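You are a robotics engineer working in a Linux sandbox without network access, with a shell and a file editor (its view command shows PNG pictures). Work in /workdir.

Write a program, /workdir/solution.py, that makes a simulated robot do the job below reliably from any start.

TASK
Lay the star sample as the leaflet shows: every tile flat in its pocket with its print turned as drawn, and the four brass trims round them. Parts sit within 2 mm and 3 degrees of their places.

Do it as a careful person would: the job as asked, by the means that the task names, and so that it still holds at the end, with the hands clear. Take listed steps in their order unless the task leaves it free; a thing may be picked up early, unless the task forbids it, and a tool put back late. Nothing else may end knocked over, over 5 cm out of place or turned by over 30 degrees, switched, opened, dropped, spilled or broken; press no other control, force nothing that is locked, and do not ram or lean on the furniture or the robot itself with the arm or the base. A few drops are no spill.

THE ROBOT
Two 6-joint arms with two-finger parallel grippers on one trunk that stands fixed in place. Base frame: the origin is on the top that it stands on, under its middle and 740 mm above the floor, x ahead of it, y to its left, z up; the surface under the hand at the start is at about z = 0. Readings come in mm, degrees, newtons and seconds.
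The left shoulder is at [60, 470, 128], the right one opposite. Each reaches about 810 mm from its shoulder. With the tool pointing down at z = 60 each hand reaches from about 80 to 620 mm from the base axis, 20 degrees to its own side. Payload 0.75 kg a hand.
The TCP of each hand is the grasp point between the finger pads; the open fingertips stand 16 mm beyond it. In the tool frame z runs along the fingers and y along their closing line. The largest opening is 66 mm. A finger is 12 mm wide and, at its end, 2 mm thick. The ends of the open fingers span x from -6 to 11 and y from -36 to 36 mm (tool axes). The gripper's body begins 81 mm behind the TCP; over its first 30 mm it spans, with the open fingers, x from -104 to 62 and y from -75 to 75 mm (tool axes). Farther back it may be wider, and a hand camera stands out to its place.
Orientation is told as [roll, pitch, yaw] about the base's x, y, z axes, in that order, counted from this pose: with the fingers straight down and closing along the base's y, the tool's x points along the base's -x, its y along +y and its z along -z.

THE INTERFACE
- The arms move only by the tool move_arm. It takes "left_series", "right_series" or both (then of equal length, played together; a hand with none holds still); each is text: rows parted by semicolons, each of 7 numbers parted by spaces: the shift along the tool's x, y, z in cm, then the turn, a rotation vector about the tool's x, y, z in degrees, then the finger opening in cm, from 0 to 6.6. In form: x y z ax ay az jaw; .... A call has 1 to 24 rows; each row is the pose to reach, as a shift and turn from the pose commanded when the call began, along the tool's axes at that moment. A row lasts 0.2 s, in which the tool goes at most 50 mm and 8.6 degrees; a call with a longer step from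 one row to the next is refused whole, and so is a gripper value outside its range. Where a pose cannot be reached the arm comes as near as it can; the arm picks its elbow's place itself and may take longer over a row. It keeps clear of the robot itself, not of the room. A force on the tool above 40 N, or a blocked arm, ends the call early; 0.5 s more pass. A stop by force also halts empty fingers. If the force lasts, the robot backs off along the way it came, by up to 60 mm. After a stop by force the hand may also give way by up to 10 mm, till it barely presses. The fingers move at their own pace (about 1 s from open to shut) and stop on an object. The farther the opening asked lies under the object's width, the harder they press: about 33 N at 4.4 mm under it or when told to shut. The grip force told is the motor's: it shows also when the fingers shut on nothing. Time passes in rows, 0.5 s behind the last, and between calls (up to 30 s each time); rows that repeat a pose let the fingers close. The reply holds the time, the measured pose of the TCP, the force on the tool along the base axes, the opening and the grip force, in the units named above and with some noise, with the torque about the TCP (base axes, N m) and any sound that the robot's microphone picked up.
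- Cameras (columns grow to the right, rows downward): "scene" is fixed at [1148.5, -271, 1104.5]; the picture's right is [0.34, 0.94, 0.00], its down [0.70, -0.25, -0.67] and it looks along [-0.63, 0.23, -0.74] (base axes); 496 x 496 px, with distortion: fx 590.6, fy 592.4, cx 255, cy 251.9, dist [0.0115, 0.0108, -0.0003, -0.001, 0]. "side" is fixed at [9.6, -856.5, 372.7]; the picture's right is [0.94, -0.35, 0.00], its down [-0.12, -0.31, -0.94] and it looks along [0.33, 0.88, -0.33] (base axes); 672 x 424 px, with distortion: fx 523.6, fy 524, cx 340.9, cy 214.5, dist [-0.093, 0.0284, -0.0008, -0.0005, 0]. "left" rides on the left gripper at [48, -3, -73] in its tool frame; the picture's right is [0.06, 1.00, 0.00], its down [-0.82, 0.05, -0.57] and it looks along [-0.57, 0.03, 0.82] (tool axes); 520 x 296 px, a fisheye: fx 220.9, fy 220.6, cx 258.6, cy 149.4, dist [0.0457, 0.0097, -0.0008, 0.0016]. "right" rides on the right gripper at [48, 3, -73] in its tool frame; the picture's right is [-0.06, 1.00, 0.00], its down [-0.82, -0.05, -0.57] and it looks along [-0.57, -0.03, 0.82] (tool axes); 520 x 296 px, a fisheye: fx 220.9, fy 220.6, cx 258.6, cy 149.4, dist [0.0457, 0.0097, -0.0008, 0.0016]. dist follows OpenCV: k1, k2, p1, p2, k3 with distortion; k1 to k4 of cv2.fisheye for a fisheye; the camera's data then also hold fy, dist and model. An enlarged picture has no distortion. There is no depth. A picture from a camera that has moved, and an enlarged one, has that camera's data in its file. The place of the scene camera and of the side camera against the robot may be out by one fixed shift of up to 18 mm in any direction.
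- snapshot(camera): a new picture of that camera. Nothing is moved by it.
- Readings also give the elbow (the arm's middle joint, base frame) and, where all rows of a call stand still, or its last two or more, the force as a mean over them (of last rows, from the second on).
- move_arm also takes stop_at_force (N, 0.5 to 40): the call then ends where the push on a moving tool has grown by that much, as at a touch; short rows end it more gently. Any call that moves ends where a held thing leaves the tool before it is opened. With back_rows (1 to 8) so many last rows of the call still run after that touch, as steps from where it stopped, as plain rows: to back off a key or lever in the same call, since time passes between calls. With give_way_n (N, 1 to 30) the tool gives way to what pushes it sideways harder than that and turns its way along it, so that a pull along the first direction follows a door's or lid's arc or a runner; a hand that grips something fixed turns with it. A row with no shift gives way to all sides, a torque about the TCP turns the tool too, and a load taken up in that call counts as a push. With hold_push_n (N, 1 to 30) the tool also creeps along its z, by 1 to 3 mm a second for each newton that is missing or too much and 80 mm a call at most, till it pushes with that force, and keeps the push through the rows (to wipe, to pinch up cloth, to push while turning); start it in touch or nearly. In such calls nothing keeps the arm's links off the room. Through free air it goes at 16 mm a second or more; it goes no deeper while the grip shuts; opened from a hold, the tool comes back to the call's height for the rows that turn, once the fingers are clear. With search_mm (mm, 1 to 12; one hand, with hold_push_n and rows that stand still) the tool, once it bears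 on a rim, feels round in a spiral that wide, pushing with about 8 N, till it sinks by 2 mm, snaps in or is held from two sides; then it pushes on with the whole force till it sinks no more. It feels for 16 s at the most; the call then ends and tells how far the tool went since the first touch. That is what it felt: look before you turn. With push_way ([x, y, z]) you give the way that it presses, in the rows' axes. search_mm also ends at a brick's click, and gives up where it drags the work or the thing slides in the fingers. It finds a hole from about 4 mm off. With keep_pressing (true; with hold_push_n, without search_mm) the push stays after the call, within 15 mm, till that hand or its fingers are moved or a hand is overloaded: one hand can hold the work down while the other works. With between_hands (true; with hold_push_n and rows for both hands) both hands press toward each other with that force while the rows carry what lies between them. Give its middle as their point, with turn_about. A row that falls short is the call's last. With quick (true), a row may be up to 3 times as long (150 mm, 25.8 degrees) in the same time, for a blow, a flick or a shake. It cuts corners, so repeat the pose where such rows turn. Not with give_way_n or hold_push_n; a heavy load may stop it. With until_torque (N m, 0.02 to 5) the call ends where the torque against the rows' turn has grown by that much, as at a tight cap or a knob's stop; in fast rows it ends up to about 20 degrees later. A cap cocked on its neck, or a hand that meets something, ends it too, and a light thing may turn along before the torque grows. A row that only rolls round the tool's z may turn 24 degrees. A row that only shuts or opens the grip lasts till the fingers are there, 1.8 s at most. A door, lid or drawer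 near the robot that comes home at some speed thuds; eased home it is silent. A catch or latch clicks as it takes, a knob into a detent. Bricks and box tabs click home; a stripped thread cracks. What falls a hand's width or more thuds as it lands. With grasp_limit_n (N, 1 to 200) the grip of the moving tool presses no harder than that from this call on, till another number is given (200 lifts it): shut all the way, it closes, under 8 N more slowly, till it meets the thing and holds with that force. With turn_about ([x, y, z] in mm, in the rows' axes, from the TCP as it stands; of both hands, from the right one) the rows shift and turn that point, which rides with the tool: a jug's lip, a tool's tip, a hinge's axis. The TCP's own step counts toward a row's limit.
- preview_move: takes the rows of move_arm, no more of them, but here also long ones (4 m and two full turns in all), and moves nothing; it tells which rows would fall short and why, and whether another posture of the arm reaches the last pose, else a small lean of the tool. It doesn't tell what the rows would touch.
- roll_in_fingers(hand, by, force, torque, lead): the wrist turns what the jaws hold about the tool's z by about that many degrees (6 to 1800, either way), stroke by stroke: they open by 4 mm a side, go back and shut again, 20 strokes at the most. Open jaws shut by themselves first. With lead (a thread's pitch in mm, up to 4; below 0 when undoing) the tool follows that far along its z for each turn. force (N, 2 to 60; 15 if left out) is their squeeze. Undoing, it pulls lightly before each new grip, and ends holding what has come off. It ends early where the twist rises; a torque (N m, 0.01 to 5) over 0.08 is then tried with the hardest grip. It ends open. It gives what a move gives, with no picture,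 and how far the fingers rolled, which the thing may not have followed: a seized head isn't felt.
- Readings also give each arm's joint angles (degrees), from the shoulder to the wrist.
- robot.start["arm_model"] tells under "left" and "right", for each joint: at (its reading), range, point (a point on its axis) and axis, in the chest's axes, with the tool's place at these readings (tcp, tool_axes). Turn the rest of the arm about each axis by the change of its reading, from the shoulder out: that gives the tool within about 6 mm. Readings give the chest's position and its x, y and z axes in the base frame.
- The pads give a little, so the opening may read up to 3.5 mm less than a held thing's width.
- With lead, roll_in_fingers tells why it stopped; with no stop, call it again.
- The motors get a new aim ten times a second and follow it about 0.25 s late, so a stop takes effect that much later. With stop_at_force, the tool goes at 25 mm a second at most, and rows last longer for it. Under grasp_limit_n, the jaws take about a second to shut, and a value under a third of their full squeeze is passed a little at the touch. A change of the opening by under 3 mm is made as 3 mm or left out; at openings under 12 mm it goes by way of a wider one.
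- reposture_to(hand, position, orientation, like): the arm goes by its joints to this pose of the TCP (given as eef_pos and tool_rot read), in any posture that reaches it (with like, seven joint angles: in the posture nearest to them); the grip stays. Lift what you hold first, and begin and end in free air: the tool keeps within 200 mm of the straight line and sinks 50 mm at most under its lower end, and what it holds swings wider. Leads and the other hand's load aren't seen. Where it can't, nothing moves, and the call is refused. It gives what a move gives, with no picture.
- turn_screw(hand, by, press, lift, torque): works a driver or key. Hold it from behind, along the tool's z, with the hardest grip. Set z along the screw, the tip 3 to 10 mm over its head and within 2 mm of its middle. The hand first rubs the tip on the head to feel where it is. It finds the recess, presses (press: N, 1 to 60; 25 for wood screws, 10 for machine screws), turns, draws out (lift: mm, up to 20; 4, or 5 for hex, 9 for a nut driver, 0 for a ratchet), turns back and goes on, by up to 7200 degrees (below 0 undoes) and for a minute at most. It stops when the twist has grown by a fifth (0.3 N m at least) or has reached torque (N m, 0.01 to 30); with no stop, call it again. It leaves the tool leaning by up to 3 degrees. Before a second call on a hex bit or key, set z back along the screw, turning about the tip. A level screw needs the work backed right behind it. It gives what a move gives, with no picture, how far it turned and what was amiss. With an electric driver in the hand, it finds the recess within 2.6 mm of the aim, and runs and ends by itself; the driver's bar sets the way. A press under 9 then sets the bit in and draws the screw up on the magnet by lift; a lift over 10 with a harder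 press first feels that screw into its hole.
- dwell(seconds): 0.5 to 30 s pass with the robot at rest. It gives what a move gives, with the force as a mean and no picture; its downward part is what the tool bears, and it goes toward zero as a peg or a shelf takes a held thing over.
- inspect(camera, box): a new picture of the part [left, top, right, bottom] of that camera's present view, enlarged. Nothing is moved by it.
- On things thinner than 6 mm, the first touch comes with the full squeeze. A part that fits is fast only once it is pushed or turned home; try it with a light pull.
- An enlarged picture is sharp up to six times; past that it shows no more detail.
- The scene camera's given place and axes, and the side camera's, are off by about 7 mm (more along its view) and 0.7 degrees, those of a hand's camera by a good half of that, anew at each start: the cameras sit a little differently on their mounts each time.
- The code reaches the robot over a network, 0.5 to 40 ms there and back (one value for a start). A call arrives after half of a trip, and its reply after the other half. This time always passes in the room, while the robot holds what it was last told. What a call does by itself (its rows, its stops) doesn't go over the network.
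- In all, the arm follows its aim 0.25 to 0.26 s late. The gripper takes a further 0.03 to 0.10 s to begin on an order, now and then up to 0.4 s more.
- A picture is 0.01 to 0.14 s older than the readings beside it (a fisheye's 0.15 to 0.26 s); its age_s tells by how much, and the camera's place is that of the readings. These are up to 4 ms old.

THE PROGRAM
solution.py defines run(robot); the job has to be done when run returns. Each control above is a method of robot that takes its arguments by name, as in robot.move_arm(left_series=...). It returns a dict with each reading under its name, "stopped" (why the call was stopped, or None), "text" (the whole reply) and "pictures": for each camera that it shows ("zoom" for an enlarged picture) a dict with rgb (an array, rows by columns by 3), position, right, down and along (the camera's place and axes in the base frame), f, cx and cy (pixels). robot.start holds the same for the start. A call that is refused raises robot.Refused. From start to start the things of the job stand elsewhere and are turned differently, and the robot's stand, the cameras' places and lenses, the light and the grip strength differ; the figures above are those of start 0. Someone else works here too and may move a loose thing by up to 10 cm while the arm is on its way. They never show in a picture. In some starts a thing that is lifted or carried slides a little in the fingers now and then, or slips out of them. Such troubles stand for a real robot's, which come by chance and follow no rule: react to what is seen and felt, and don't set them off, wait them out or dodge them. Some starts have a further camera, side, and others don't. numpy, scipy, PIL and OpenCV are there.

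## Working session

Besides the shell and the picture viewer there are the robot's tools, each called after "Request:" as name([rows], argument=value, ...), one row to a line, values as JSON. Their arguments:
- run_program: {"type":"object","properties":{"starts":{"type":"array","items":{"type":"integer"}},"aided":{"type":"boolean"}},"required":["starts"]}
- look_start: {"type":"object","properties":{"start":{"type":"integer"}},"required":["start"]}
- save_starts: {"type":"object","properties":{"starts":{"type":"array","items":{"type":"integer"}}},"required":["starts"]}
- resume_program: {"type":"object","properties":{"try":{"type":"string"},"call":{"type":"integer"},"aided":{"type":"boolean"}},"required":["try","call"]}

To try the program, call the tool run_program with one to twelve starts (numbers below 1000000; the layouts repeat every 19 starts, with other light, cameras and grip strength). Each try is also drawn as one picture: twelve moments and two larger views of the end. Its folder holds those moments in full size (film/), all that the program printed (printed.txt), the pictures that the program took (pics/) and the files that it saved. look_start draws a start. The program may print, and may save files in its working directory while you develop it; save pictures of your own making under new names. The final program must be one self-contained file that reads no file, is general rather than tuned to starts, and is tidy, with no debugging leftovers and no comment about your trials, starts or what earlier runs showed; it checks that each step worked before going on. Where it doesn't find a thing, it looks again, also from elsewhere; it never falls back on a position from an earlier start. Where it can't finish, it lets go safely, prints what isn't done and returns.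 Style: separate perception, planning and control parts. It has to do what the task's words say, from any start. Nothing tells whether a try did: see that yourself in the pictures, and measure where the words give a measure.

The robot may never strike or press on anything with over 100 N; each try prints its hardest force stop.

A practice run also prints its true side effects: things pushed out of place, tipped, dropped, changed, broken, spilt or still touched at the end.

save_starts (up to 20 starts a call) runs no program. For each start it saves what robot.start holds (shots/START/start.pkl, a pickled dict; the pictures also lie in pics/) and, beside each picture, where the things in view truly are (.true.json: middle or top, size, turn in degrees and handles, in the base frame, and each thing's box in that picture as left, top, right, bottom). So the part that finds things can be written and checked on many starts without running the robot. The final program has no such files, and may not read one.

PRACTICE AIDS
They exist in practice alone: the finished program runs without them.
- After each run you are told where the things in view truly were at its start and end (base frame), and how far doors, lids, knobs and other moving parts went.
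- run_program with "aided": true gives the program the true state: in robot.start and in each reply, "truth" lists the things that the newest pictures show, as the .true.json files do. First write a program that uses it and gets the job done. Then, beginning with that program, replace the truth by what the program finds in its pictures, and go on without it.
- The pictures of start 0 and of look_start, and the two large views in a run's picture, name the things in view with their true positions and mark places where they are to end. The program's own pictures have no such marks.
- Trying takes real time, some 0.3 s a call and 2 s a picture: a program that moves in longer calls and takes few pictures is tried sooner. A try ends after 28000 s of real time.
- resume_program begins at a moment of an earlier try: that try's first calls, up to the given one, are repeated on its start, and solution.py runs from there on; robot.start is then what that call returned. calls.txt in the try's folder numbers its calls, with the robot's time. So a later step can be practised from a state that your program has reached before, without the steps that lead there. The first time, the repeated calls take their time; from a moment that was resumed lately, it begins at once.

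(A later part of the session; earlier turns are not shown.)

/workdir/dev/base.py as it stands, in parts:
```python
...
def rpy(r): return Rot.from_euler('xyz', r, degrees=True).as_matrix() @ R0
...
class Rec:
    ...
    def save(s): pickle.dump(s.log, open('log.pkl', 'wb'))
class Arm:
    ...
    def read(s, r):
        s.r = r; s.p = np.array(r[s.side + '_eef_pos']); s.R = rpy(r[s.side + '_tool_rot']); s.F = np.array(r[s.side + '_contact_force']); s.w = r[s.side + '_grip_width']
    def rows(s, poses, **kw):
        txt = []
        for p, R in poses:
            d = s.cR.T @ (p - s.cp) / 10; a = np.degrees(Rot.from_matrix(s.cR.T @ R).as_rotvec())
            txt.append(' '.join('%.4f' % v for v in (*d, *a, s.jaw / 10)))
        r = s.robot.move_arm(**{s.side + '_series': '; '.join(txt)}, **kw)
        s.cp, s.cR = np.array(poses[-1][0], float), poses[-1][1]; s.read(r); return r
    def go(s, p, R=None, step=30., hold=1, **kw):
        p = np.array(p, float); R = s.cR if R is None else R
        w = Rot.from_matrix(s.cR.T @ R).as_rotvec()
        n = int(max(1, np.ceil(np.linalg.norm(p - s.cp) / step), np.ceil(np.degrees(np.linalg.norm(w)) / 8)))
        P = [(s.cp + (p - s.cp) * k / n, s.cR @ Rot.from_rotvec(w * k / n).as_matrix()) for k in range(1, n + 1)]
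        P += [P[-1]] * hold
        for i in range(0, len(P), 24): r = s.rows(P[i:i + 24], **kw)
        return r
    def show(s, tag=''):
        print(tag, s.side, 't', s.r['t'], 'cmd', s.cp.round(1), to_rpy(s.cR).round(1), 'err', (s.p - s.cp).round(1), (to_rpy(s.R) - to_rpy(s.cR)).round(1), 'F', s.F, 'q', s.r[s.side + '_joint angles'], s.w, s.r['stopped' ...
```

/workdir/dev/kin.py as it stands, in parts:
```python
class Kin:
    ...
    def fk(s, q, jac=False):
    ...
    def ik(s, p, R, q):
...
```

```bash
cd /workdir; cat > dev/e4.py <<'EOF'
def run(robot):
    np.set_printoptions(precision=2, suppress=True, linewidth=200)
    rb = Rec(robot); t0 = time.time()
    L, R = Arm(rb, 'left'), Arm(rb, 'right'); K = Kin(robot.start, 'left')
    sg = np.array([1, 1, 1, 1, -1, 1.])
    def qof(a): return K.ik(a.p, a.R, np.array(a.r['left_joint angles'])[K.USED])
    try:
        R.go([300, -330, 200], rpy([0, 0, 0]))
        L.go([320, 30, 90], rpy([0, 0, 0])); q0 = K.ik(L.cp, L.cR, qof(L))
        print(rb.preview_move(left_series='0 0 1 0 0 0 6.6; -15 0 1 0 0 0 6.6')['text'])
        prof = [-.5, -1, -1.5, -2, -2, -1.5, -1, -.7, -.5, -.35, -.2, -.1, -.05, 0]
        for k in range(6):
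            L.rows([K.fk(q0 + sg * a) for a in prof]); print('same', (qof(L) - q0) * sg, L.p - L.cp)
        for k in range(4):
            L.rows([(L.cp, L.cR)] * 3); print('still', (qof(L) - q0) * sg, L.p - L.cp)
        for k in range(6):
            L.rows([K.fk(q0 + sg * a) for a in [-1, -2, -2, -1, 0]]); print('fast', (qof(L) - q0) * sg, L.p - L.cp)
        for k in range(16):
            q = K.ik(np.array([320 + 0.4 * k, 30, 90]), rpy([0, 0, 0]), q0)
            L.rows([K.fk(q + sg * a) for a in prof]); print('x%.1f' % (0.4 * k), (qof(L) - q) * sg, L.p - L.cp)
        for k in range(16):
            q = K.ik(np.array([326, 30, 90 - 0.4 * k]), rpy([0, 0, 0]), q0)
            L.rows([K.fk(q + sg * a) for a in prof]); print('z%.1f' % (0.4 * k), (qof(L) - q) * sg, L.p - L.cp)
    finally:
        rb.save()
EOF
cat dev/base.py dev/kin.py dev/e4.py > solution.py
```

```text
(no output)
```

Request:
run_program(starts=[0])

```text
start 0: the program ran to its end; ended at 143 s after 51 calls; force stops 0; side effects: none; picture: runs/007_start0/film.png
truly, at the start (base frame, mm): tile setting grid middle [318.0, 17.0, 10.0], turned -90.0 degrees; point tile middle [237.0, 222.0, 18.0], turned 179.0 degrees; point tile middle [309.0, 221.0, 18.0], turned 0.0 degrees; point tile middle [381.0, 219.0, 18.0], turned 176.0 degrees; corner tile middle [453.0, 218.0, 18.0], turned 1.0 degrees; point tile middle [238.0, 300.0, 18.0], turned -91.0 degrees; centre tile middle [310.0, 299.0, 18.0], turned 91.0 degrees; centre tile middle [382.0, 297.0, 18.0], turned -177.0 degrees; centre tile middle [454.0, 296.0, 18.0], turned 87.0 degrees; point tile middle [232.0, -167.0, 18.0], turned -30.0 degrees; point tile middle [304.0, -192.0, 18.0], turned 89.0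 degrees; corner tile middle [376.0, -192.0, 18.0], turned 178.0 degrees; corner tile middle [448.0, -192.0, 18.0], turned 92.0 degrees; centre tile middle [232.0, -270.0, 18.0], turned 177.0 degrees; point tile middle [304.0, -270.0, 18.0], turned 180.0 degrees; corner tile middle [376.0, -270.0, 18.0], turned 87.0 degrees
truly, at the end (base frame, mm): tile setting grid middle [318.0, 17.0, 10.0], turned -90.0 degrees; point tile middle [237.0, 222.0, 18.0], turned 179.0 degrees; point tile middle [309.0, 221.0, 18.0], turned 0.0 degrees; point tile middle [381.0, 219.0, 18.0], turned 176.0 degrees; corner tile middle [453.0, 218.0, 18.0], turned 1.0 degrees; point tile middle [238.0, 300.0, 18.0], turned -91.0 degrees; centre tile middle [310.0, 299.0, 18.0], turned 91.0 degrees; centre tile middle [382.0, 297.0, 18.0], turned -177.0 degrees; centre tile middle [454.0, 296.0, 18.0], turned 87.0 degrees; point tile middle [232.0, -167.0, 18.0], turned -30.0 degrees; point tile middle [304.0, -192.0, 18.0], turned 89.0 degrees; corner tile middle [376.0, -192.0, 18.0], turned 178.0 degrees; corner tile middle [448.0, -192.0, 18.0], turned 92.0 degrees; centre tile middle [232.0, -270.0, 18.0], turned 177.0 degrees; point tile middle [304.0, -270.0, 18.0], turned 180.0 degrees; corner tile middle [376.0, -270.0, 18.0], turned 87.0 degrees
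0.9 3.8]
same [-0.35 -0.59 -0.32 -0.4  -0.21 -0.18] [4.4 1.4 6.9]
still [-0.33 -0.6  -0.24 -0.4  -0.14 -0.16] [4.2 1.4 6.6]
still [-0.33 -0.49 -0.38 -0.37 -0.31 -0.17] [4.1 1.4 6.4]
still [-0.31 -0.51 -0.31 -0.37 -0.25 -0.15] [3.9 1.4 6.1]
still [-0.31 -0.51 -0.26 -0.37 -0.2  -0.24] [3.8 1.4 5.9]
fast [ 0.09 -0.55 -0.59 -0.58 -0.34 -0.01] [ 1.9 -0.9  8. ]
fast [-0.48 -0.49 -0.45 -0.07 -0.08 -0.57] [4.9 0.6 6.7]
fast [-0.02 -0.45 -0.27 -0.4  -0.02 -0.16] [ 2.1 -0.4  5.4]
fast [ 0.03 -0.32 -0.85 -0.39 -0.24 -0.21] [ 2.5 -2.1  7.2]
fast [-0.05 -0.26 -0.8  -0.28 -0.55 -0.2 ] [ 2.1 -0.8  6.5]
fast [-0.02 -0.29 -0.39 -0.32 -0.03 -0.07] [ 2.  -0.9  4.6]
x0.0 [-0.29 -0.55 -0.23 -0.04 -0.06 -0.08] [2.9 0.4 6.1]
x0.4 [-0.35 -0.43 -0.07 -0.24 -0.13 -0.31] [3.5 1.9 4.2]
x0.8 [-0.3  -0.61 -0.18 -0.35 -0.   -0.14] [3.9 1.  6.4]
x1.2 [-0.12 -0.52 -0.39 -0.52 -0.02 -0.24] [ 3.5 -0.2  6.7]
x1.6 [-0.25 -0.51  0.02 -0.44 -0.22 -0.27] [2.9 2.4 4.4]
x2.0 [-0.23 -0.44 -0.26 -0.   -0.12 -0.13] [2.3 0.2 5.3]
x2.4 [-0.2  -0.23 -0.42 -0.19 -0.18 -0.17] [2.8 0.1 4.2]
x2.8 [-0.2  -0.39 -0.47 -0.26 -0.12 -0.06] [ 3.3 -0.2  5.9]
x3.2 [-0.31 -0.32 -0.9  -0.43 -0.37 -0.14] [ 5.1 -0.2  7.5]
x3.6 [-0.34 -0.32 -0.12 -0.1  -0.03 -0.12] [3.2 1.2 3.5]
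x4.0 [-0.29 -0.4  -0.33 -0.34  0.06 -0.33] [4.2 0.3 5.3]
x4.4 [-0.17 -0.4  -0.02 -0.4  -0.3   0.  ] [2.1 2.1 3.7]
x4.8 [-0.26 -0.47 -0.16 -0.17  0.05 -0.33] [3.1 0.5 5.1]
x5.2 [-0.36 -0.43 -0.22 -0.26  0.09 -0.32] [4.3 0.8 5. ]
x5.6 [-0.19 -0.36 -0.59 -0.43 -0.11 -0.13] [ 4.  -0.4  6.3]
x6.0 [-0.14 -0.66  0.04 -0.4   0.09 -0.07] [2.5 0.9 5.7]
z0.0 [-0.12 -0.3  -0.46 -0.62 -0.04 -0.02] [ 3.8 -0.1  5.1]
z0.4 [-0.33 -0.58 -0.07 -0.22 -0.05 -0.39] [3.4 1.5 5.6]
z0.8 [-0.35 -0.47 -0.13 -0.25  0.14 -0.4 ] [4.1 0.9 4.9]
z1.2 [-0.29 -0.23 -0.78 -0.45 -0.39 -0.32] [4.7 0.3 6.1]
z1.6 [-0.23 -0.48 -0.37 -0.53 -0.17 -0.24] [4.  0.9 6.2]
z2.0 [-0.24 -0.65  0.11 -0.29  0.33 -0.2 ] [3.3 0.7 5.3]
z2.4 [-0.21 -0.43 -0.32 -0.43  0.1  -0.03] [ 3.9 -0.   5.5]
z2.8 [-0.35 -0.42 -0.64 -0.34 -0.27 -0.39] [4.8 0.4 7.1]
z3.2 [-0.18 -0.56 -0.07 -0.54  0.04 -0.19] [3.4 1.1 5.4]
z3.6 [-0.35 -0.3  -0.48 -0.41 -0.3  -0.28] [4.6 1.3 5.2]
z4.0 [-0.16 -0.23 -0.5  -0.48  0.02 -0.07] [ 3.9 -0.5  4.7]
z4.4 [-0.26 -0.28 -0.39 -0.45 -0.04 -0.18] [4.2 0.5 4.5]
z4.8 [-0.23 -0.44 -0.03 -0.5   0.07 -0.14] [3.6 1.4 4.1]
z5.2 [-0.13 -0.6  -0.08 -0.34  0.11 -0.07] [2.6 0.2 5.8]
z5.6 [-0.31  0.01 -0.78 -0.35 -0.56 -0.25] [4.2 0.8 3.9]
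z6.0 [-0.36 -0.34 -0.   -0.17 -0.24 -0.23] [3.  2.5 3.1]
```

```bash
cd /workdir; d=$(ls -d runs/*_start0 | tail -1); head -32 $d/printed.txt
```

```text
left hand would fall short: row 2 (row 2: the arm is stretched; short by 23.0 mm and 0.0 degrees; no clear posture reaches the last pose from here; it does with the tool turned by [-30.0, 0.0, 0.0] degrees about the base axes)
same [-0.14 -0.56 -0.22 -0.45 -0.16 -0.16] [2.8 0.8 6.1]
same [-0.33 -0.65  0.04 -0.18  0.08 -0.3 ] [3.3 1.4 5.6]
same [-0.39 -0.53 -0.31 -0.07  0.02 -0.28] [4.1 0.4 6.3]
same [-0.31 -0.48 -0.4  -0.3  -0.01 -0.16] [4.3 0.2 6.4]
same [-0.38 -0.3  -0.22 -0.14  0.03 -0.36] [4.  0.9 3.8]
same [-0.35 -0.59 -0.32 -0.4  -0.21 -0.18] [4.4 1.4 6.9]
still [-0.33 -0.6  -0.24 -0.4  -0.14 -0.16] [4.2 1.4 6.6]
still [-0.33 -0.49 -0.38 -0.37 -0.31 -0.17] [4.1 1.4 6.4]
still [-0.31 -0.51 -0.31 -0.37 -0.25 -0.15] [3.9 1.4 6.1]
still [-0.31 -0.51 -0.26 -0.37 -0.2  -0.24] [3.8 1.4 5.9]
fast [ 0.09 -0.55 -0.59 -0.58 -0.34 -0.01] [ 1.9 -0.9  8. ]
fast [-0.48 -0.49 -0.45 -0.07 -0.08 -0.57] [4.9 0.6 6.7]
fast [-0.02 -0.45 -0.27 -0.4  -0.02 -0.16] [ 2.1 -0.4  5.4]
fast [ 0.03 -0.32 -0.85 -0.39 -0.24 -0.21] [ 2.5 -2.1  7.2]
fast [-0.05 -0.26 -0.8  -0.28 -0.55 -0.2 ] [ 2.1 -0.8  6.5]
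fast [-0.02 -0.29 -0.39 -0.32 -0.03 -0.07] [ 2.  -0.9  4.6]
x0.0 [-0.29 -0.55 -0.23 -0.04 -0.06 -0.08] [2.9 0.4 6.1]
x0.4 [-0.35 -0.43 -0.07 -0.24 -0.13 -0.31] [3.5 1.9 4.2]
x0.8 [-0.3  -0.61 -0.18 -0.35 -0.   -0.14] [3.9 1.  6.4]
x1.2 [-0.12 -0.52 -0.39 -0.52 -0.02 -0.24] [ 3.5 -0.2  6.7]
x1.6 [-0.25 -0.51  0.02 -0.44 -0.22 -0.27] [2.9 2.4 4.4]
x2.0 [-0.23 -0.44 -0.26 -0.   -0.12 -0.13] [2.3 0.2 5.3]
x2.4 [-0.2  -0.23 -0.42 -0.19 -0.18 -0.17] [2.8 0.1 4.2]
x2.8 [-0.2  -0.39 -0.47 -0.26 -0.12 -0.06] [ 3.3 -0.2  5.9]
x3.2 [-0.31 -0.32 -0.9  -0.43 -0.37 -0.14] [ 5.1 -0.2  7.5]
x3.6 [-0.34 -0.32 -0.12 -0.1  -0.03 -0.12] [3.2 1.2 3.5]
x4.0 [-0.29 -0.4  -0.33 -0.34  0.06 -0.33] [4.2 0.3 5.3]
x4.4 [-0.17 -0.4  -0.02 -0.4  -0.3   0.  ] [2.1 2.1 3.7]
x4.8 [-0.26 -0.47 -0.16 -0.17  0.05 -0.33] [3.1 0.5 5.1]
x5.2 [-0.36 -0.43 -0.22 -0.26  0.09 -0.32] [4.3 0.8 5. ]
x5.6 [-0.19 -0.36 -0.59 -0.43 -0.11 -0.13] [ 4.  -0.4  6.3]
```

```bash
cd /workdir/dev; cat > gridfit0.py <<'EOF'
from lib0 import *
from scipy.optimize import least_squares
import glob
np.set_printoptions(precision=2,suppress=True,linewidth=200)
def load(run):
    log=pickle.load(open(run+'/log.pkl','rb')); fs=sorted(glob.glob(run+'/pics/*_zoom.png')); out=[];last=log[0][2];k=0
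    for name,kw,r,tag in log:
        if 't' in r: last=r
        if name=='inspect':
            p=dict(r['pictures']['zoom']); p['rgb']=cv2.imread(fs[k])[:,:,::-1]; p['tag']=tag; p['read']=last; p['cam']=kw['camera']; p['file']=fs[k]; k+=1; out.append(p)
    return out
def camR(p): return Rot.from_matrix(np.array([p['right'],p['down'],p['along']]).T).as_matrix()
def proj(p,R,t,X):
    c=(X-t)@R; return c[...,:2]/c[...,2:]*p['f']+[p['cx'],p['cy']]
def prisms(d):
    P,h,wt,wb,z0,a=d; out=[]
    for ax in (0,1):
        s=np.concatenate([(k-1.5)*P+np.linspace(-17,17,7) for k in range(4)])
        profs=[([(c-wb/2,z0),(c-wt/2,z0+h),(c+wt/2,z0+h),(c+wb/2,z0)],s) for c in (np.arange(5)-2)*P]
        profs+=[([(g*a,z0),(g*a,20),(g*130,20),(g*130,z0)],np.linspace(-108,108,28)) for g in (-1,1)]
        for pr,ss in profs:
            X=np.zeros((len(ss),4,3)); X[:,:,ax]=ss[:,None]; X[:,:,1-ax]=[u for u,v in pr]; X[:,:,2]=[v for u,v in pr]
            out.append((X,np.tile(np.eye(3)[ax],(len(ss),1))))
    return np.concatenate([o[0] for o in out]),np.concatenate([o[1] for o in out])
def sil(p,R,t,d):
    X,D=prisms(d); u=proj(p,R,t,X); v=proj(p,R,t,X+D[:,None])-u; v/=np.linalg.norm(v,axis=-1,keepdims=True); n=np.stack([-v[...,1],v[...,0]],-1)
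    o=(u*n.mean(1,keepdims=True)).sum(-1); i=np.arange(len(X)); lo,hi=o.argmin(1),o.argmax(1)
    idx=(np.r_[i,i],np.r_[lo,hi]); front=((X-t)@R)[...,2][idx]>20
    return idx,u[idx],n[idx]*np.r_[np.ones(len(i)),-np.ones(len(i))][:,None],front
def green(p):
    im=cv2.GaussianBlur(p['rgb'].astype(np.float32),(0,0),0.8)
    return np.clip((im[...,1]-(im[...,0]+im[...,2])/2)/(im.mean(-1)+15),0,1)
def search(g,u,n,rng):
    s=np.arange(-rng-1,rng+1.01,0.5); tang=np.stack([-n[:,1],n[:,0]],-1); v=0
    for k in (-2,-1,0,1,2):
        q=(u[:,None]+s[None,:,None]*n[:,None]+k*tang[:,None]).astype(np.float32); v=v+cv2.remap(g,q[...,0],q[...,1],cv2.INTER_LINEAR,borderMode=cv2.BORDER_REPLICATE)/5
    dv=v[:,2:]-v[:,:-2]; s=s[1:-1]; k=np.clip(dv.argmax(1),1,len(s)-2); i=np.arange(len(u))
    a,b,c=dv[i,k-1],dv[i,k],dv[i,k+1]; off=s[k]+0.25*np.clip((a-c)/np.minimum(a-2*b+c,-1e-6),-2,2)
    ok=(b>0.035)&(u>4).all(1)&(u<np.array(g.shape[::-1])-5).all(1)
    return u+off[:,None]*n,ok
def upd(R,t,x): return Rot.from_rotvec(x[3:6]/100).as_matrix()@R,t+x[:3]
def fit(p,R,t,d,rngs=(25,25,15,8,4,3,2)):
    g=green(p)
    for rng in rngs:
        idx,u,n,fr=sil(p,R,t,d); m,ok=search(g,u,n,rng); ok&=fr; X=prisms(d)[0][idx][ok]
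        f=lambda x:((proj(p,*upd(R,t,x),X)-m[ok])*n[ok]).sum(1)
        s=least_squares(f,np.zeros(6),loss='cauchy',f_scale=rng/5); R,t=upd(R,t,s.x)
    return R,t,(idx[0][ok],idx[1][ok]),m[ok],n[ok],s.fun
if __name__=='__main__':
    G=np.array([318,17,0.]); d=np.array([53,6,0.8,2.6,12,121.])
    ps=[p for r in ('004','005') for p in load(f'../runs/{r}_start0') if p['tag']=='grid']
    poses=[(camR(p),p['position']-G) for p in ps]
    for it in range(3):
        F=[fit(p,R,t,d) for p,(R,t) in zip(ps,poses)]
        good=[i for i,f in enumerate(F) if np.median(abs(f[5]))<(0.8 if it==0 else 0.4)]
        def res(x):
            dd=np.r_[x[:6]]; X=prisms(dd)[0]
            return np.concatenate([((proj(ps[i],*upd(F[i][0],F[i][1],x[6+6*k:12+6*k]),X[F[i][2]])-F[i][3])*F[i][4]).sum(1) for k,i in enumerate(good)])
        s=least_squares(res,np.r_[d,np.zeros(6*len(good))],loss='cauchy',f_scale=.4); d=s.x[:6]; print(d,len(good),np.median(abs(s.fun)))
    for p,f in zip(ps,F):
        R,t=f[:2]; Rr=camR(p); Rt=rpy(p['read']['left_tool_rot']); tcp=np.array(p['read']['left_eef_pos']); dR=R@Rr.T
        print(tcp,p['read']['left_tool_rot'],'dpos',t+G+dR@(tcp-p['position'])-tcp,'drot',np.degrees(Rot.from_matrix(dR).as_rotvec()),len(f[5]),'%.2f'%np.median(abs(f[5])))
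EOF
python3 gridfit0.py
```

```text
[ 52.48   2.97   0.46   2.08  15.65 118.79] 9 0.30866992943117777
[ 52.46   2.5    0.15   2.11  16.2  118.67] 6 0.3050479973005032
[ 52.43   2.34   0.26   2.01  16.57 118.65] 12 0.31595631750053904
[301.4  59.  144.9] [0.5, 0.4, -0.2] dpos [ 1.28 -1.95 -2.9 ] drot [ 0.91 -0.03  0.34] 513 0.36
[277.9  21.5 112.7] [0.1, 0.1, -0.3] dpos [ 0.65 -0.07 -3.19] drot [ 0.44 -0.47  0.25] 572 0.39
[316.6  59.1  75.3] [0.5, 0.4, 0.0] dpos [ 0.87 -1.42 -2.36] drot [ 0.35 -0.21  0.33] 377 0.36
[300.   44.  101.9] [0.5, 1.1, -44.3] dpos [-1.17  0.78 -3.74] drot [ 0.45 -0.22  0.47] 539 0.33
[298.4  58.  103.3] [-0.1, 0.5, -89.8] dpos [-1.57  2.79 -3.33] drot [0.42 0.02 0.43] 504 0.32
[319.6  21.9 111.3] [0.1, 0.2, -179.6] dpos [ 1.9   4.47 -3.22] drot [ 1.13 -0.28  0.4 ] 484 0.33
[319.6  21.9 113.1] [0.1, 0.2, -90.5] dpos [-1.58  2.98 -3.51] drot [0.42 0.05 0.23] 465 0.27
[320.8  19.4 111.5] [-0.1, -0.3, -0.5] dpos [ 0.6  -1.56 -2.89] drot [ 0.58 -0.19  0.24] 461 0.43
[320.5  20.3 109.8] [-0.1, -0.1, 89.6] dpos [ 4.15  0.54 -3.63] drot [ 1.13 -0.57  0.22] 472 0.37
[320.6  18.5  75.6] [-0.5, -0.4, 0.4] dpos [ 0.83 -0.78 -1.71] drot [ 0.38 -0.24  0.49] 396 0.39
[303.3  60.3  42.1] [0.6, 0.3, 0.2] dpos [ 1.58 -1.35 -1.86] drot [ 0.44 -0.14  0.3 ] 314 0.23
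[289.7 107.   47.1] [0.5, 0.2, 0.1] dpos [ 1.43 -1.35 -1.99] drot [ 0.32 -0.16  0.35] 290 0.26
[252.3 108.   47.9] [0.4, 0.2, 0.0] dpos [ 1.78 -0.12 -2.35] drot [ 0.36 -0.18  0.17] 344 0.31
```

```bash
cd /workdir/dev; cat > an2.py <<'EOF'
from gridfit0 import *
G=np.array([318,17,0.]); d=np.array([52.45,5,0.6,2.2,12,119.])
ps=load('../runs/005_start0')[-10:]
ims=[]
for i in (0,1,4,8,9,7):
    p=ps[i]
    if p['tag']=='grid' : R,t,idx,m,n,r=fit(p,camR(p),p['position']-G,d); print(np.median(abs(r)))
    if i==7: p0=ps[6]; R,t,idx,m,n,r=fit(p0,camR(p0),p0['position']-G,d)
    im=np.ascontiguousarray(p['rgb'][:,:,::-1]); X=prisms(d)[0]
    u=proj(p,R,t,X)
    for k in range(4):
        for q in u[:,k]:
            if abs(q).max()<2000: cv2.circle(im,tuple((q*16).astype(int)),16,[(0,0,255),(255,255,0),(255,255,0),(0,0,255)][k],-1,cv2.LINE_AA,4)
    ims.append(im)
cv2.imwrite('../view/a.png',np.vstack([np.hstack(ims[r*3:r*3+3]) for r in range(2)]))
EOF
python3 an2.py
```

```text
0.40204769331793977
0.8914133016126036
```

View /workdir/view/a.png

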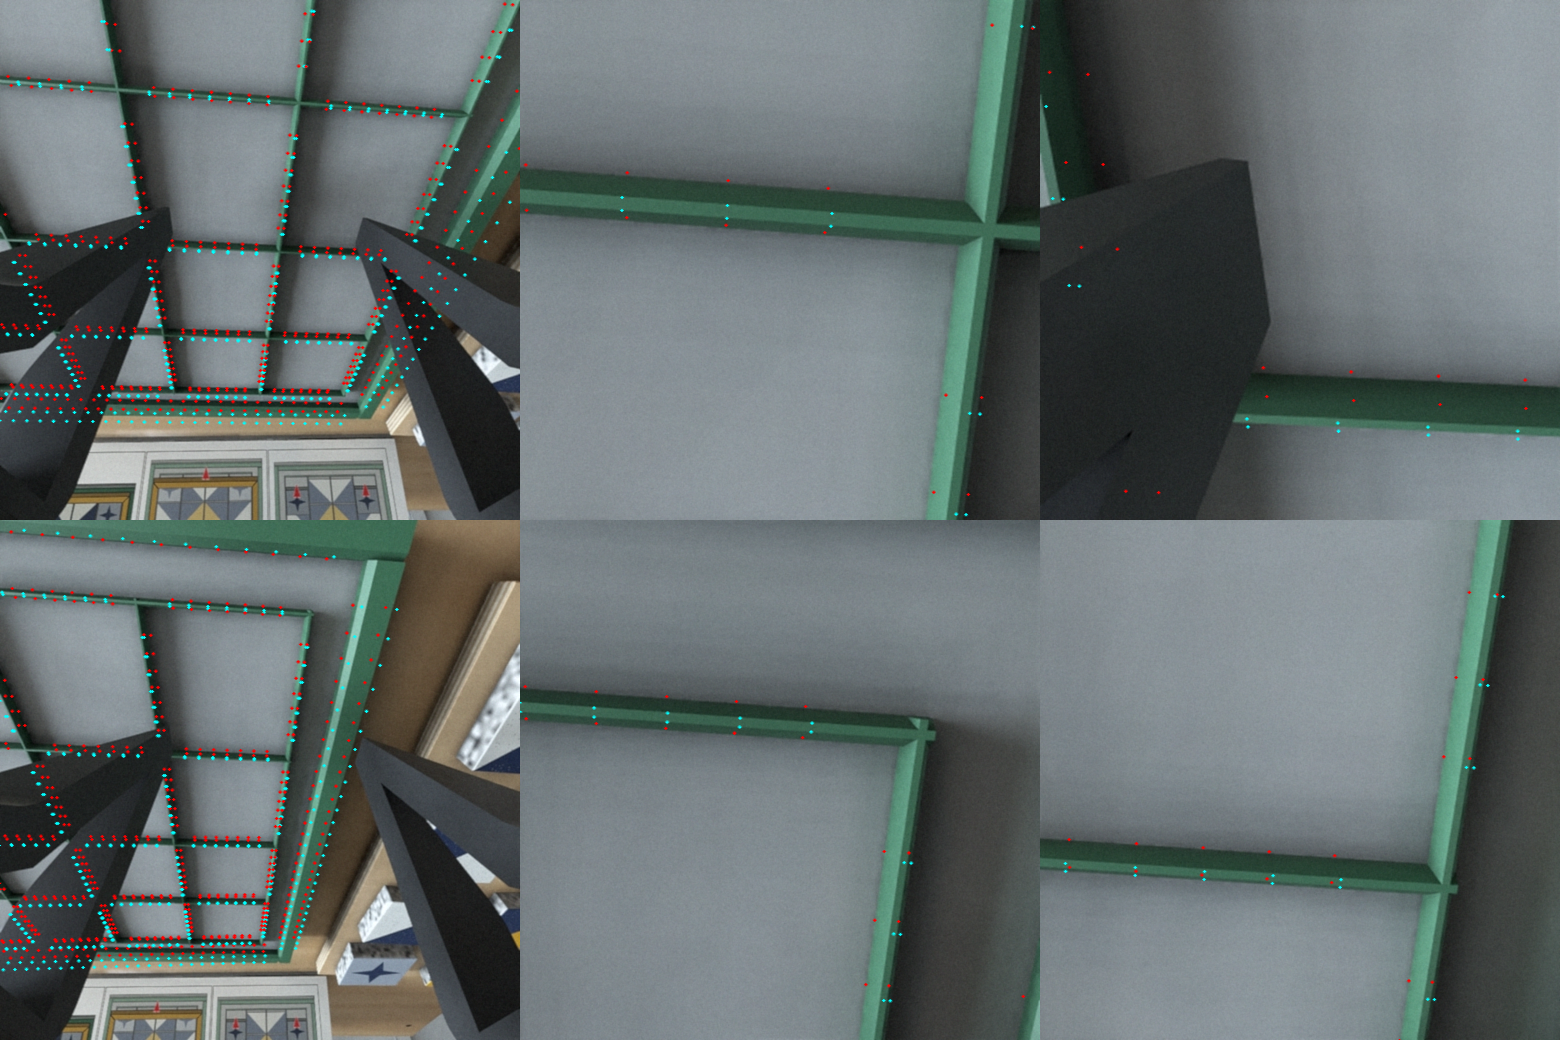

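```bash
cd /workdir; cat > dev/e5.py <<'EOF'
def run(robot):
    np.set_printoptions(precision=2, suppress=True, linewidth=200)
    rb = Rec(robot); t0 = time.time()
    L, R = Arm(rb, 'left'), Arm(rb, 'right'); K = Kin(robot.start, 'left')
    def qof(a): return K.ik(a.p, a.R, np.array(a.r['left_joint angles'])[K.USED])
    def pic(tag, box=[110, 0, 410, 296], cam='left'):
        rb.tag = tag; rb.inspect(camera=cam, box=box); rb.tag = None
    def at(X, half=22):
        Rc = L.R @ np.array([[0.06, 1, 0], [-.82, .05, -.57], [-.57, .03, .82]]).T
        c = (np.array(X) - (L.p + L.R @ [48, -3, -73]) - [1, -1, -2.5]) @ Rc
        th = np.arctan2(np.hypot(*c[:2]), c[2]); u = c[:2] / np.hypot(*c[:2]) * th * (1 + .0457 * th**2) * 220.9 + [258.6, 149.4]
        u = np.clip(u, half, [520 - half, 296 - half])
        return [int(u[0] - half), int(u[1] - half), int(u[0] + half), int(u[1] + half)]
    def reach(p, Rt, n=6):
        p = np.array(p, float); L.go(p + [0, 0, 6], Rt, hold=0)
        for k in range(n):
            e = p - L.p
            if np.abs(e).max() < 0.7: break
            L.go(L.cp + 0.8 * e, hold=0)
        print('reach', k, p - L.p)
    try:
        R.go([300, -330, 200], rpy([0, 0, 0]))
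        pic('side', [425, 225, 445, 255], 'side') if 0 else None
        pic('side', [395, 222, 435, 255], 'side'); pic('side', [268, 240, 308, 272], 'side')
        L.go([330, 130, 50], rpy([0, 0, 0])); rb.dwell(seconds=3.); L.read(rb.log[-1][2]); pic('grid'); pic('close', at([300, 132, 15], 30)); pic('close', at([320, 70, 15]))
        L.go([330, 120, 50], rpy([0, 0, 90])); rb.dwell(seconds=3.); L.read(rb.log[-1][2]); pic('grid'); pic('close', at([330, 135, 15])); pic('close', at([330, 80, 15], 30))
        L.go([330, 100, 50], rpy([0, 0, -90])); rb.dwell(seconds=3.); L.read(rb.log[-1][2]); pic('grid'); pic('close', at([330, 132, 15], 30)); pic('close', at([330, -105, 15], 15))
        L.go([320, 30, 90], rpy([0, 0, 0])); rb.dwell(seconds=2.)
        for d, n in (([.25, 0, 0], 30), ([0, .25, 0], 24)):
            for k in range(n):
                L.go(L.cp + d, hold=0); print('tiny', L.cp, L.p, L.F)
        for k in range(6):
            p = L.cp.copy(); L.rows([(p + [0, -0.1 * (i + 1), 0], L.cR) for i in range(20)]); print('slow', L.cp, L.p, L.F)
        L.go([309, 221, 90], rpy([0, 0, 0])); pic('tile')
        reach([308, 222, 37.5], rpy([0, 0, 0])); pic('tile'); L.show()
        L.jaw = 40; L.go(L.cp, hold=0); L.show('shut'); pic('held'); pic('close', at(L.p + [0, 25, -14])); pic('side', [300, 160, 370, 215], 'side')
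        L.go(L.cp + [0, 0, 30]); L.show(); pic('held')
        L.go([290, 43, 60]); L.show(); pic('held'); pic('held', [170, 30, 350, 190])
        reach([290.5, 44, 35], rpy([0, 0, 0])); pic('held'); pic('held', [170, 30, 350, 190]); pic('side', [290, 200, 370, 250], 'side')
        L.jaw = 56; L.go(L.cp, hold=0); L.show('open'); pic('held')
        print([t for t in rb.log[-1][2].get('truth', []) if abs(t['centre'][1]) < 100])
        L.go(L.cp + [0, 0, 40]); pic('placed'); L.jaw = 66
        for p, y in (([330, 350, 110], 0), ([330, 350, 110], 90), ([330, 400, 110], -90), ([330, 350, 110], -180)):
            L.go(p, rpy([0, 0, y])); pic('trim', [60, 0, 460, 296])
    finally:
        rb.save()
EOF
cat dev/base.py dev/kin.py dev/e5.py > solution.py
```

```text
(no output)
```

Request:
run_program(starts=[0], aided=true)

```text
start 0: the program ran to its end; ended at 128 s after 121 calls; force stops 0; side effects: none; picture: runs/008_start0/film.png
truly, at the start (base frame, mm): tile setting grid middle [318.0, 17.0, 10.0], turned -90.0 degrees; point tile middle [237.0, 222.0, 18.0], turned 179.0 degrees; point tile middle [309.0, 221.0, 18.0], turned 0.0 degrees; point tile middle [381.0, 219.0, 18.0], turned 176.0 degrees; corner tile middle [453.0, 218.0, 18.0], turned 1.0 degrees; point tile middle [238.0, 300.0, 18.0], turned -91.0 degrees; centre tile middle [310.0, 299.0, 18.0], turned 91.0 degrees; centre tile middle [382.0, 297.0, 18.0], turned -177.0 degrees; centre tile middle [454.0, 296.0, 18.0], turned 87.0 degrees; point tile middle [232.0, -167.0, 18.0], turned -30.0 degrees; point tile middle [304.0, -192.0, 18.0], turned 89.0 degrees; corner tile middle [376.0, -192.0, 18.0], turned 178.0 degrees; corner tile middle [448.0,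 -192.0, 18.0], turned 92.0 degrees; centre tile middle [232.0, -270.0, 18.0], turned 177.0 degrees; point tile middle [304.0, -270.0, 18.0], turned 180.0 degrees; corner tile middle [376.0, -270.0, 18.0], turned 87.0 degrees
truly, at the end (base frame, mm): tile setting grid middle [318.0, 17.0, 10.0], turned -90.0 degrees; point tile middle [237.0, 222.0, 18.0], turned 179.0 degrees; point tile middle [313.0, 97.0, 24.0], turned -10.0 degrees; point tile middle [381.0, 219.0, 18.0], turned 176.0 degrees; corner tile middle [453.0, 218.0, 18.0], turned 1.0 degrees; point tile middle [238.0, 300.0, 18.0], turned -91.0 degrees; centre tile middle [310.0, 299.0, 18.0], turned 91.0 degrees; centre tile middle [382.0, 297.0, 18.0], turned -177.0 degrees; centre tile middle [454.0, 296.0, 18.0], turned 87.0 degrees; point tile middle [232.0, -167.0, 18.0], turned -30.0 degrees; point tile middle [304.0, -192.0, 18.0], turned 89.0 degrees; corner tile middle [376.0, -192.0, 18.0], turned 178.0 degrees; corner tile middle [448.0, -192.0, 18.0], turned 92.0 degrees; centre tile middle [232.0, -270.0, 18.0], turned 177.0 degrees; point tile middle [304.0, -270.0, 18.0], turned 180.0 degrees; corner tile middle [376.0, -270.0, 18.0], turned 87.0 degrees
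]
tiny [327.5   32.25  90.  ] [323.7  31.5  91.6] [-1.9  3.2 -1.1]
tiny [327.5  32.5  90. ] [323.8  31.4  91.6] [-1.7  2.1  0. ]
tiny [327.5   32.75  90.  ] [323.8  31.4  91.6] [-1.5  3.   0.1]
tiny [327.5  33.   90. ] [323.8  31.4  91.6] [0.6 1.  1. ]
tiny [327.5   33.25  90.  ] [324.   31.5  91.3] [-0.4  0.6  0.5]
tiny [327.5  33.5  90. ] [324.   31.5  91.3] [ 0.  -1.1  1.6]
tiny [327.5   33.75  90.  ] [324.1  31.6  91.2] [ 1.4 -1.9  1.2]
tiny [327.5  34.   90. ] [324.1  31.7  91.1] [ 1.3 -1.9  0.6]
tiny [327.5   34.25  90.  ] [324.2  31.7  91.1] [-0.3 -1.2  0.3]
tiny [327.5  34.5  90. ] [324.2  31.8  91. ] [-0.3 -1.6 -0.2]
tiny [327.5   34.75  90.  ] [324.2  31.9  90.9] [ 0.4 -1.6  0.9]
tiny [327.5  35.   90. ] [324.3  31.9  90.9] [ 0.9 -1.1  0.5]
tiny [327.5   35.25  90.  ] [324.3  32.   90.4] [ 1.  -3.8  1.2]
tiny [327.5  35.5  90. ] [324.3  32.1  90.3] [ 2.5 -3.   0.8]
tiny [327.5   35.75  90.  ] [324.3  32.2  90.3] [ 0.3 -0.8 -0.6]
tiny [327.5  36.   90. ] [325.1  32.9  90.1] [ 1.4 -3.8  1.2]
slow [327.5  34.   90. ] [325.   33.3  89.1] [-1.2  2.2 -0.2]
slow [327.5  32.   90. ] [325.7  32.3  92.3] [-1.3  1.9  0.2]
slow [327.5  30.   90. ] [326.5  31.1  91.3] [-4.1  6.3 -1.1]
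slow [327.5  28.   90. ] [326.9  29.5  91.5] [-3.2  6.3 -1.3]
slow [327.5  26.   90. ] [327.3  28.   92.1] [-3.2  6.2 -0.8]
slow [327.5  24.   90. ] [327.1  25.8  92.1] [-2.9  5.7 -0.5]
reach 5 [ 0.4 -1.3  1.2]
 left t 101.4 cmd [309.6 226.   34.7] [0. 0. 0.] err [-2.  -2.7  1.6] [-0.3 -0.3 -0.2] F [ 0.5 -1.7  0.4] q [44.9, 9.2, 0.0, 117.3, 0.1, 53.0, 44.6] 65.9 
shut left t 102.5 cmd [309.6 226.   34.7] [0. 0. 0.] err [-2.2 -2.7  1.6] [-0.4 -0.3 -0.1] F [ 0.4 -1.4  0.9] q [44.9, 9.2, 0.0, 117.3, 0.1, 53.0, 44.6] 49.0 
 left t 103.5 cmd [309.6 226.   64.7] [0. 0. 0.] err [-5.1 -0.  -7.3] [ 0.5  0.6 -0.1] F [-0.6  0.2 -3.1] q [44.9, 6.9, 0.0, 115.7, 0.1, 58.2, 44.6] 49.0 
 left t 105.6 cmd [290.  43.  60.] [0. 0. 0.] err [-3.5  3.9  2.1] [ 0.1 -0.3 -0.3] F [-2.8  5.6  0. ] q [61.9, 28.9, 0.0, 80.7, -0.2, 70.5, 61.6] 49.0 
reach 5 [ 1.   2.9 -2.6]
open left t 112.1 cmd [296.6  56.5  14.9] [0. 0. 0.] err [ -7.  -15.3  22.8] [-2.9 -1.4 -0.6] F [ 0.1 -1.9 -0.3] q [61.8, 29.9, 0.0, 84.0, 0.2, 63.0, 61.0] 56.0 
[{'name': 'tile setting grid', 'centre': [318.0, 17.0, 10.0], 'size': [260.0, 260.0, 20.0], 'yaw': -90.0, 'tilt': 0, 'foot_top_z': [0.0, 20.0]}, {'name': 'point tile', 'centre': [292.0, 44.0, 20.0], 'size': [50.0, 50.0, 12.0], 'yaw': 0.0, 'tilt': 0, 'foot_top_z': [14.0, 26.0]}]
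```

```bash
cd /workdir; d=$(ls -d runs/*_start0 | tail -1); grep -E '^(tiny|slow)' $d/printed.txt | tr -s ' '; python3 -c "
import cv2, numpy as np, glob
fs=sorted(glob.glob('$d/pics/*_zoom.png')); print(len(fs))
ims=[cv2.imread(f) for f in fs]
ims=[cv2.copyMakeBorder(i[:520,:520],0,520-min(520,i.shape[0]),0,520-min(520,i.shape[1]),0) for i in ims]
s=[ims[i] for i in (0,1,3,6,9,10)]
cv2.imwrite('view/a.png',np.vstack([np.hstack(s[r*3:r*3+3]) for r in range(2)]))
s=[ims[i] for i in (12,13,14,19,20,21,22,23,24)]
cv2.imwrite('view/b.png',np.vstack([np.hstack(s[r*3:r*3+3]) for r in range(3)]))
"
```

```text
tiny [320.25 30. 90. ] [322.6 33.2 91.2] [-3.3 5. -0.8]
tiny [320.5 30. 90. ] [322.5 33.2 91.6] [-3.1 5.8 -1.4]
tiny [320.75 30. 90. ] [322.4 32.5 92.2] [-3.3 5.1 -0.6]
tiny [321. 30. 90.] [322.4 32.4 92.3] [-2.5 5. -0.9]
tiny [321.25 30. 90. ] [322.4 32.3 92.3] [-2.9 4.5 -0.6]
tiny [321.5 30. 90. ] [322.3 32.2 92.3] [-1.5 1.8 -0.3]
tiny [321.75 30. 90. ] [322.3 32.1 92.1] [-3.1 6.1 -1.5]
tiny [322. 30. 90.] [322.3 32. 92.1] [-3.9 5.7 -1.1]
tiny [322.25 30. 90. ] [322.5 32. 92. ] [-0.8 4.1 0.4]
tiny [322.5 30. 90. ] [322.5 32. 92. ] [-1.9 2.6 0.7]
tiny [322.75 30. 90. ] [322.5 31.8 91.6] [-3.6 6.2 -0.8]
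tiny [323. 30. 90.] [322.6 31.8 91.7] [-3.3 4.9 -1.3]
tiny [323.25 30. 90. ] [322.6 31.7 91.7] [-2.6 4.4 -0.3]
tiny [323.5 30. 90. ] [322.6 31.6 91.7] [-2.9 3.9 -0.9]
tiny [323.75 30. 90. ] [322.5 31.7 91.8] [-2.9 5.8 -0.7]
tiny [324. 30. 90.] [322.6 31.6 92.3] [-3.1 6.1 -0.4]
tiny [324.25 30. 90. ] [322.6 31.5 92.4] [-3.3 5.9 -1.2]
tiny [324.5 30. 90. ] [322.7 31.5 92.4] [-2.7 3.9 0.3]
tiny [324.75 30. 90. ] [322.8 31.3 92.4] [-2.2 4.1 -0.2]
tiny [325. 30. 90.] [322.8 31.3 92.4] [-2.3 3.7 -0.2]
tiny [325.25 30. 90. ] [322.9 31.2 92.4] [-2.6 3. -0.1]
tiny [325.5 30. 90. ] [322.8 31.4 92.4] [-3.1 5.6 -0.9]
tiny [325.75 30. 90. ] [323. 31.1 92.4] [-1. 1.2 1.3]
tiny [326. 30. 90.] [323. 31.1 92.3] [-1.8 2.1 -0.4]
tiny [326.25 30. 90. ] [323.1 31.1 92.3] [-1.7 2.1 0.1]
tiny [326.5 30. 90. ] [323.3 30.9 91.8] [-4.6 5.5 -0.8]
tiny [326.75 30. 90. ] [323.4 30.9 91.8] [-3. 6.1 -1.9]
tiny [327. 30. 90.] [323.5 30.8 91.8] [-3.3 5.2 -0.8]
tiny [327.25 30. 90. ] [323.6 30.7 91.9] [-3.8 4.3 -1. ]
tiny [327.5 30. 90. ] [323.6 30.7 91.9] [-2.1 1.9 -0.1]
tiny [327.5 30.25 90. ] [323.7 30.7 91.9] [-1.3 2.3 -0.2]
tiny [327.5 30.5 90. ] [323.8 30.6 91.9] [-0.7 1. 1. ]
tiny [327.5 30.75 90. ] [323.3 31.7 91.6] [-2.9 5.2 -0.9]
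tiny [327.5 31. 90. ] [323.4 31.6 91.6] [-3. 4.5 -0.6]
tiny [327.5 31.25 90. ] [323.5 31.6 91.6] [-3.6 5.4 -1. ]
tiny [327.5 31.5 90. ] [323.5 31.5 91.6] [-3.5 5.2 -0.2]
tiny [327.5 31.75 90. ] [323.6 31.5 91.6] [-2.1 2.2 -0.2]
tiny [327.5 32. 90. ] [323.7 31.5 91.6] [-2.3 2.6 0. ]
tiny [327.5 32.25 90. ] [323.7 31.5 91.6] [-1.9 3.2 -1.1]
tiny [327.5 32.5 90. ] [323.8 31.4 91.6] [-1.7 2.1 0. ]
tiny [327.5 32.75 90. ] [323.8 31.4 91.6] [-1.5 3. 0.1]
tiny [327.5 33. 90. ] [323.8 31.4 91.6] [0.6 1. 1. ]
tiny [327.5 33.25 90. ] [324. 31.5 91.3] [-0.4 0.6 0.5]
tiny [327.5 33.5 90. ] [324. 31.5 91.3] [ 0. -1.1 1.6]
tiny [327.5 33.75 90. ] [324.1 31.6 91.2] [ 1.4 -1.9 1.2]
tiny [327.5 34. 90. ] [324.1 31.7 91.1] [ 1.3 -1.9 0.6]
tiny [327.5 34.25 90. ] [324.2 31.7 91.1] [-0.3 -1.2 0.3]
tiny [327.5 34.5 90. ] [324.2 31.8 91. ] [-0.3 -1.6 -0.2]
tiny [327.5 34.75 90. ] [324.2 31.9 90.9] [ 0.4 -1.6 0.9]
tiny [327.5 35. 90. ] [324.3 31.9 90.9] [ 0.9 -1.1 0.5]
tiny [327.5 35.25 90. ] [324.3 32. 90.4] [ 1. -3.8 1.2]
tiny [327.5 35.5 90. ] [324.3 32.1 90.3] [ 2.5 -3. 0.8]
tiny [327.5 35.75 90. ] [324.3 32.2 90.3] [ 0.3 -0.8 -0.6]
tiny [327.5 36. 90. ] [325.1 32.9 90.1] [ 1.4 -3.8 1.2]
slow [327.5 34. 90. ] [325. 33.3 89.1] [-1.2 2.2 -0.2]
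slow [327.5 32. 90. ] [325.7 32.3 92.3] [-1.3 1.9 0.2]
slow [327.5 30. 90. ] [326.5 31.1 91.3] [-4.1 6.3 -1.1]
slow [327.5 28. 90. ] [326.9 29.5 91.5] [-3.2 6.3 -1.3]
slow [327.5 26. 90. ] [327.3 28. 92.1] [-3.2 6.2 -0.8]
slow [327.5 24. 90. ] [327.1 25.8 92.1] [-2.9 5.7 -0.5]
28
```

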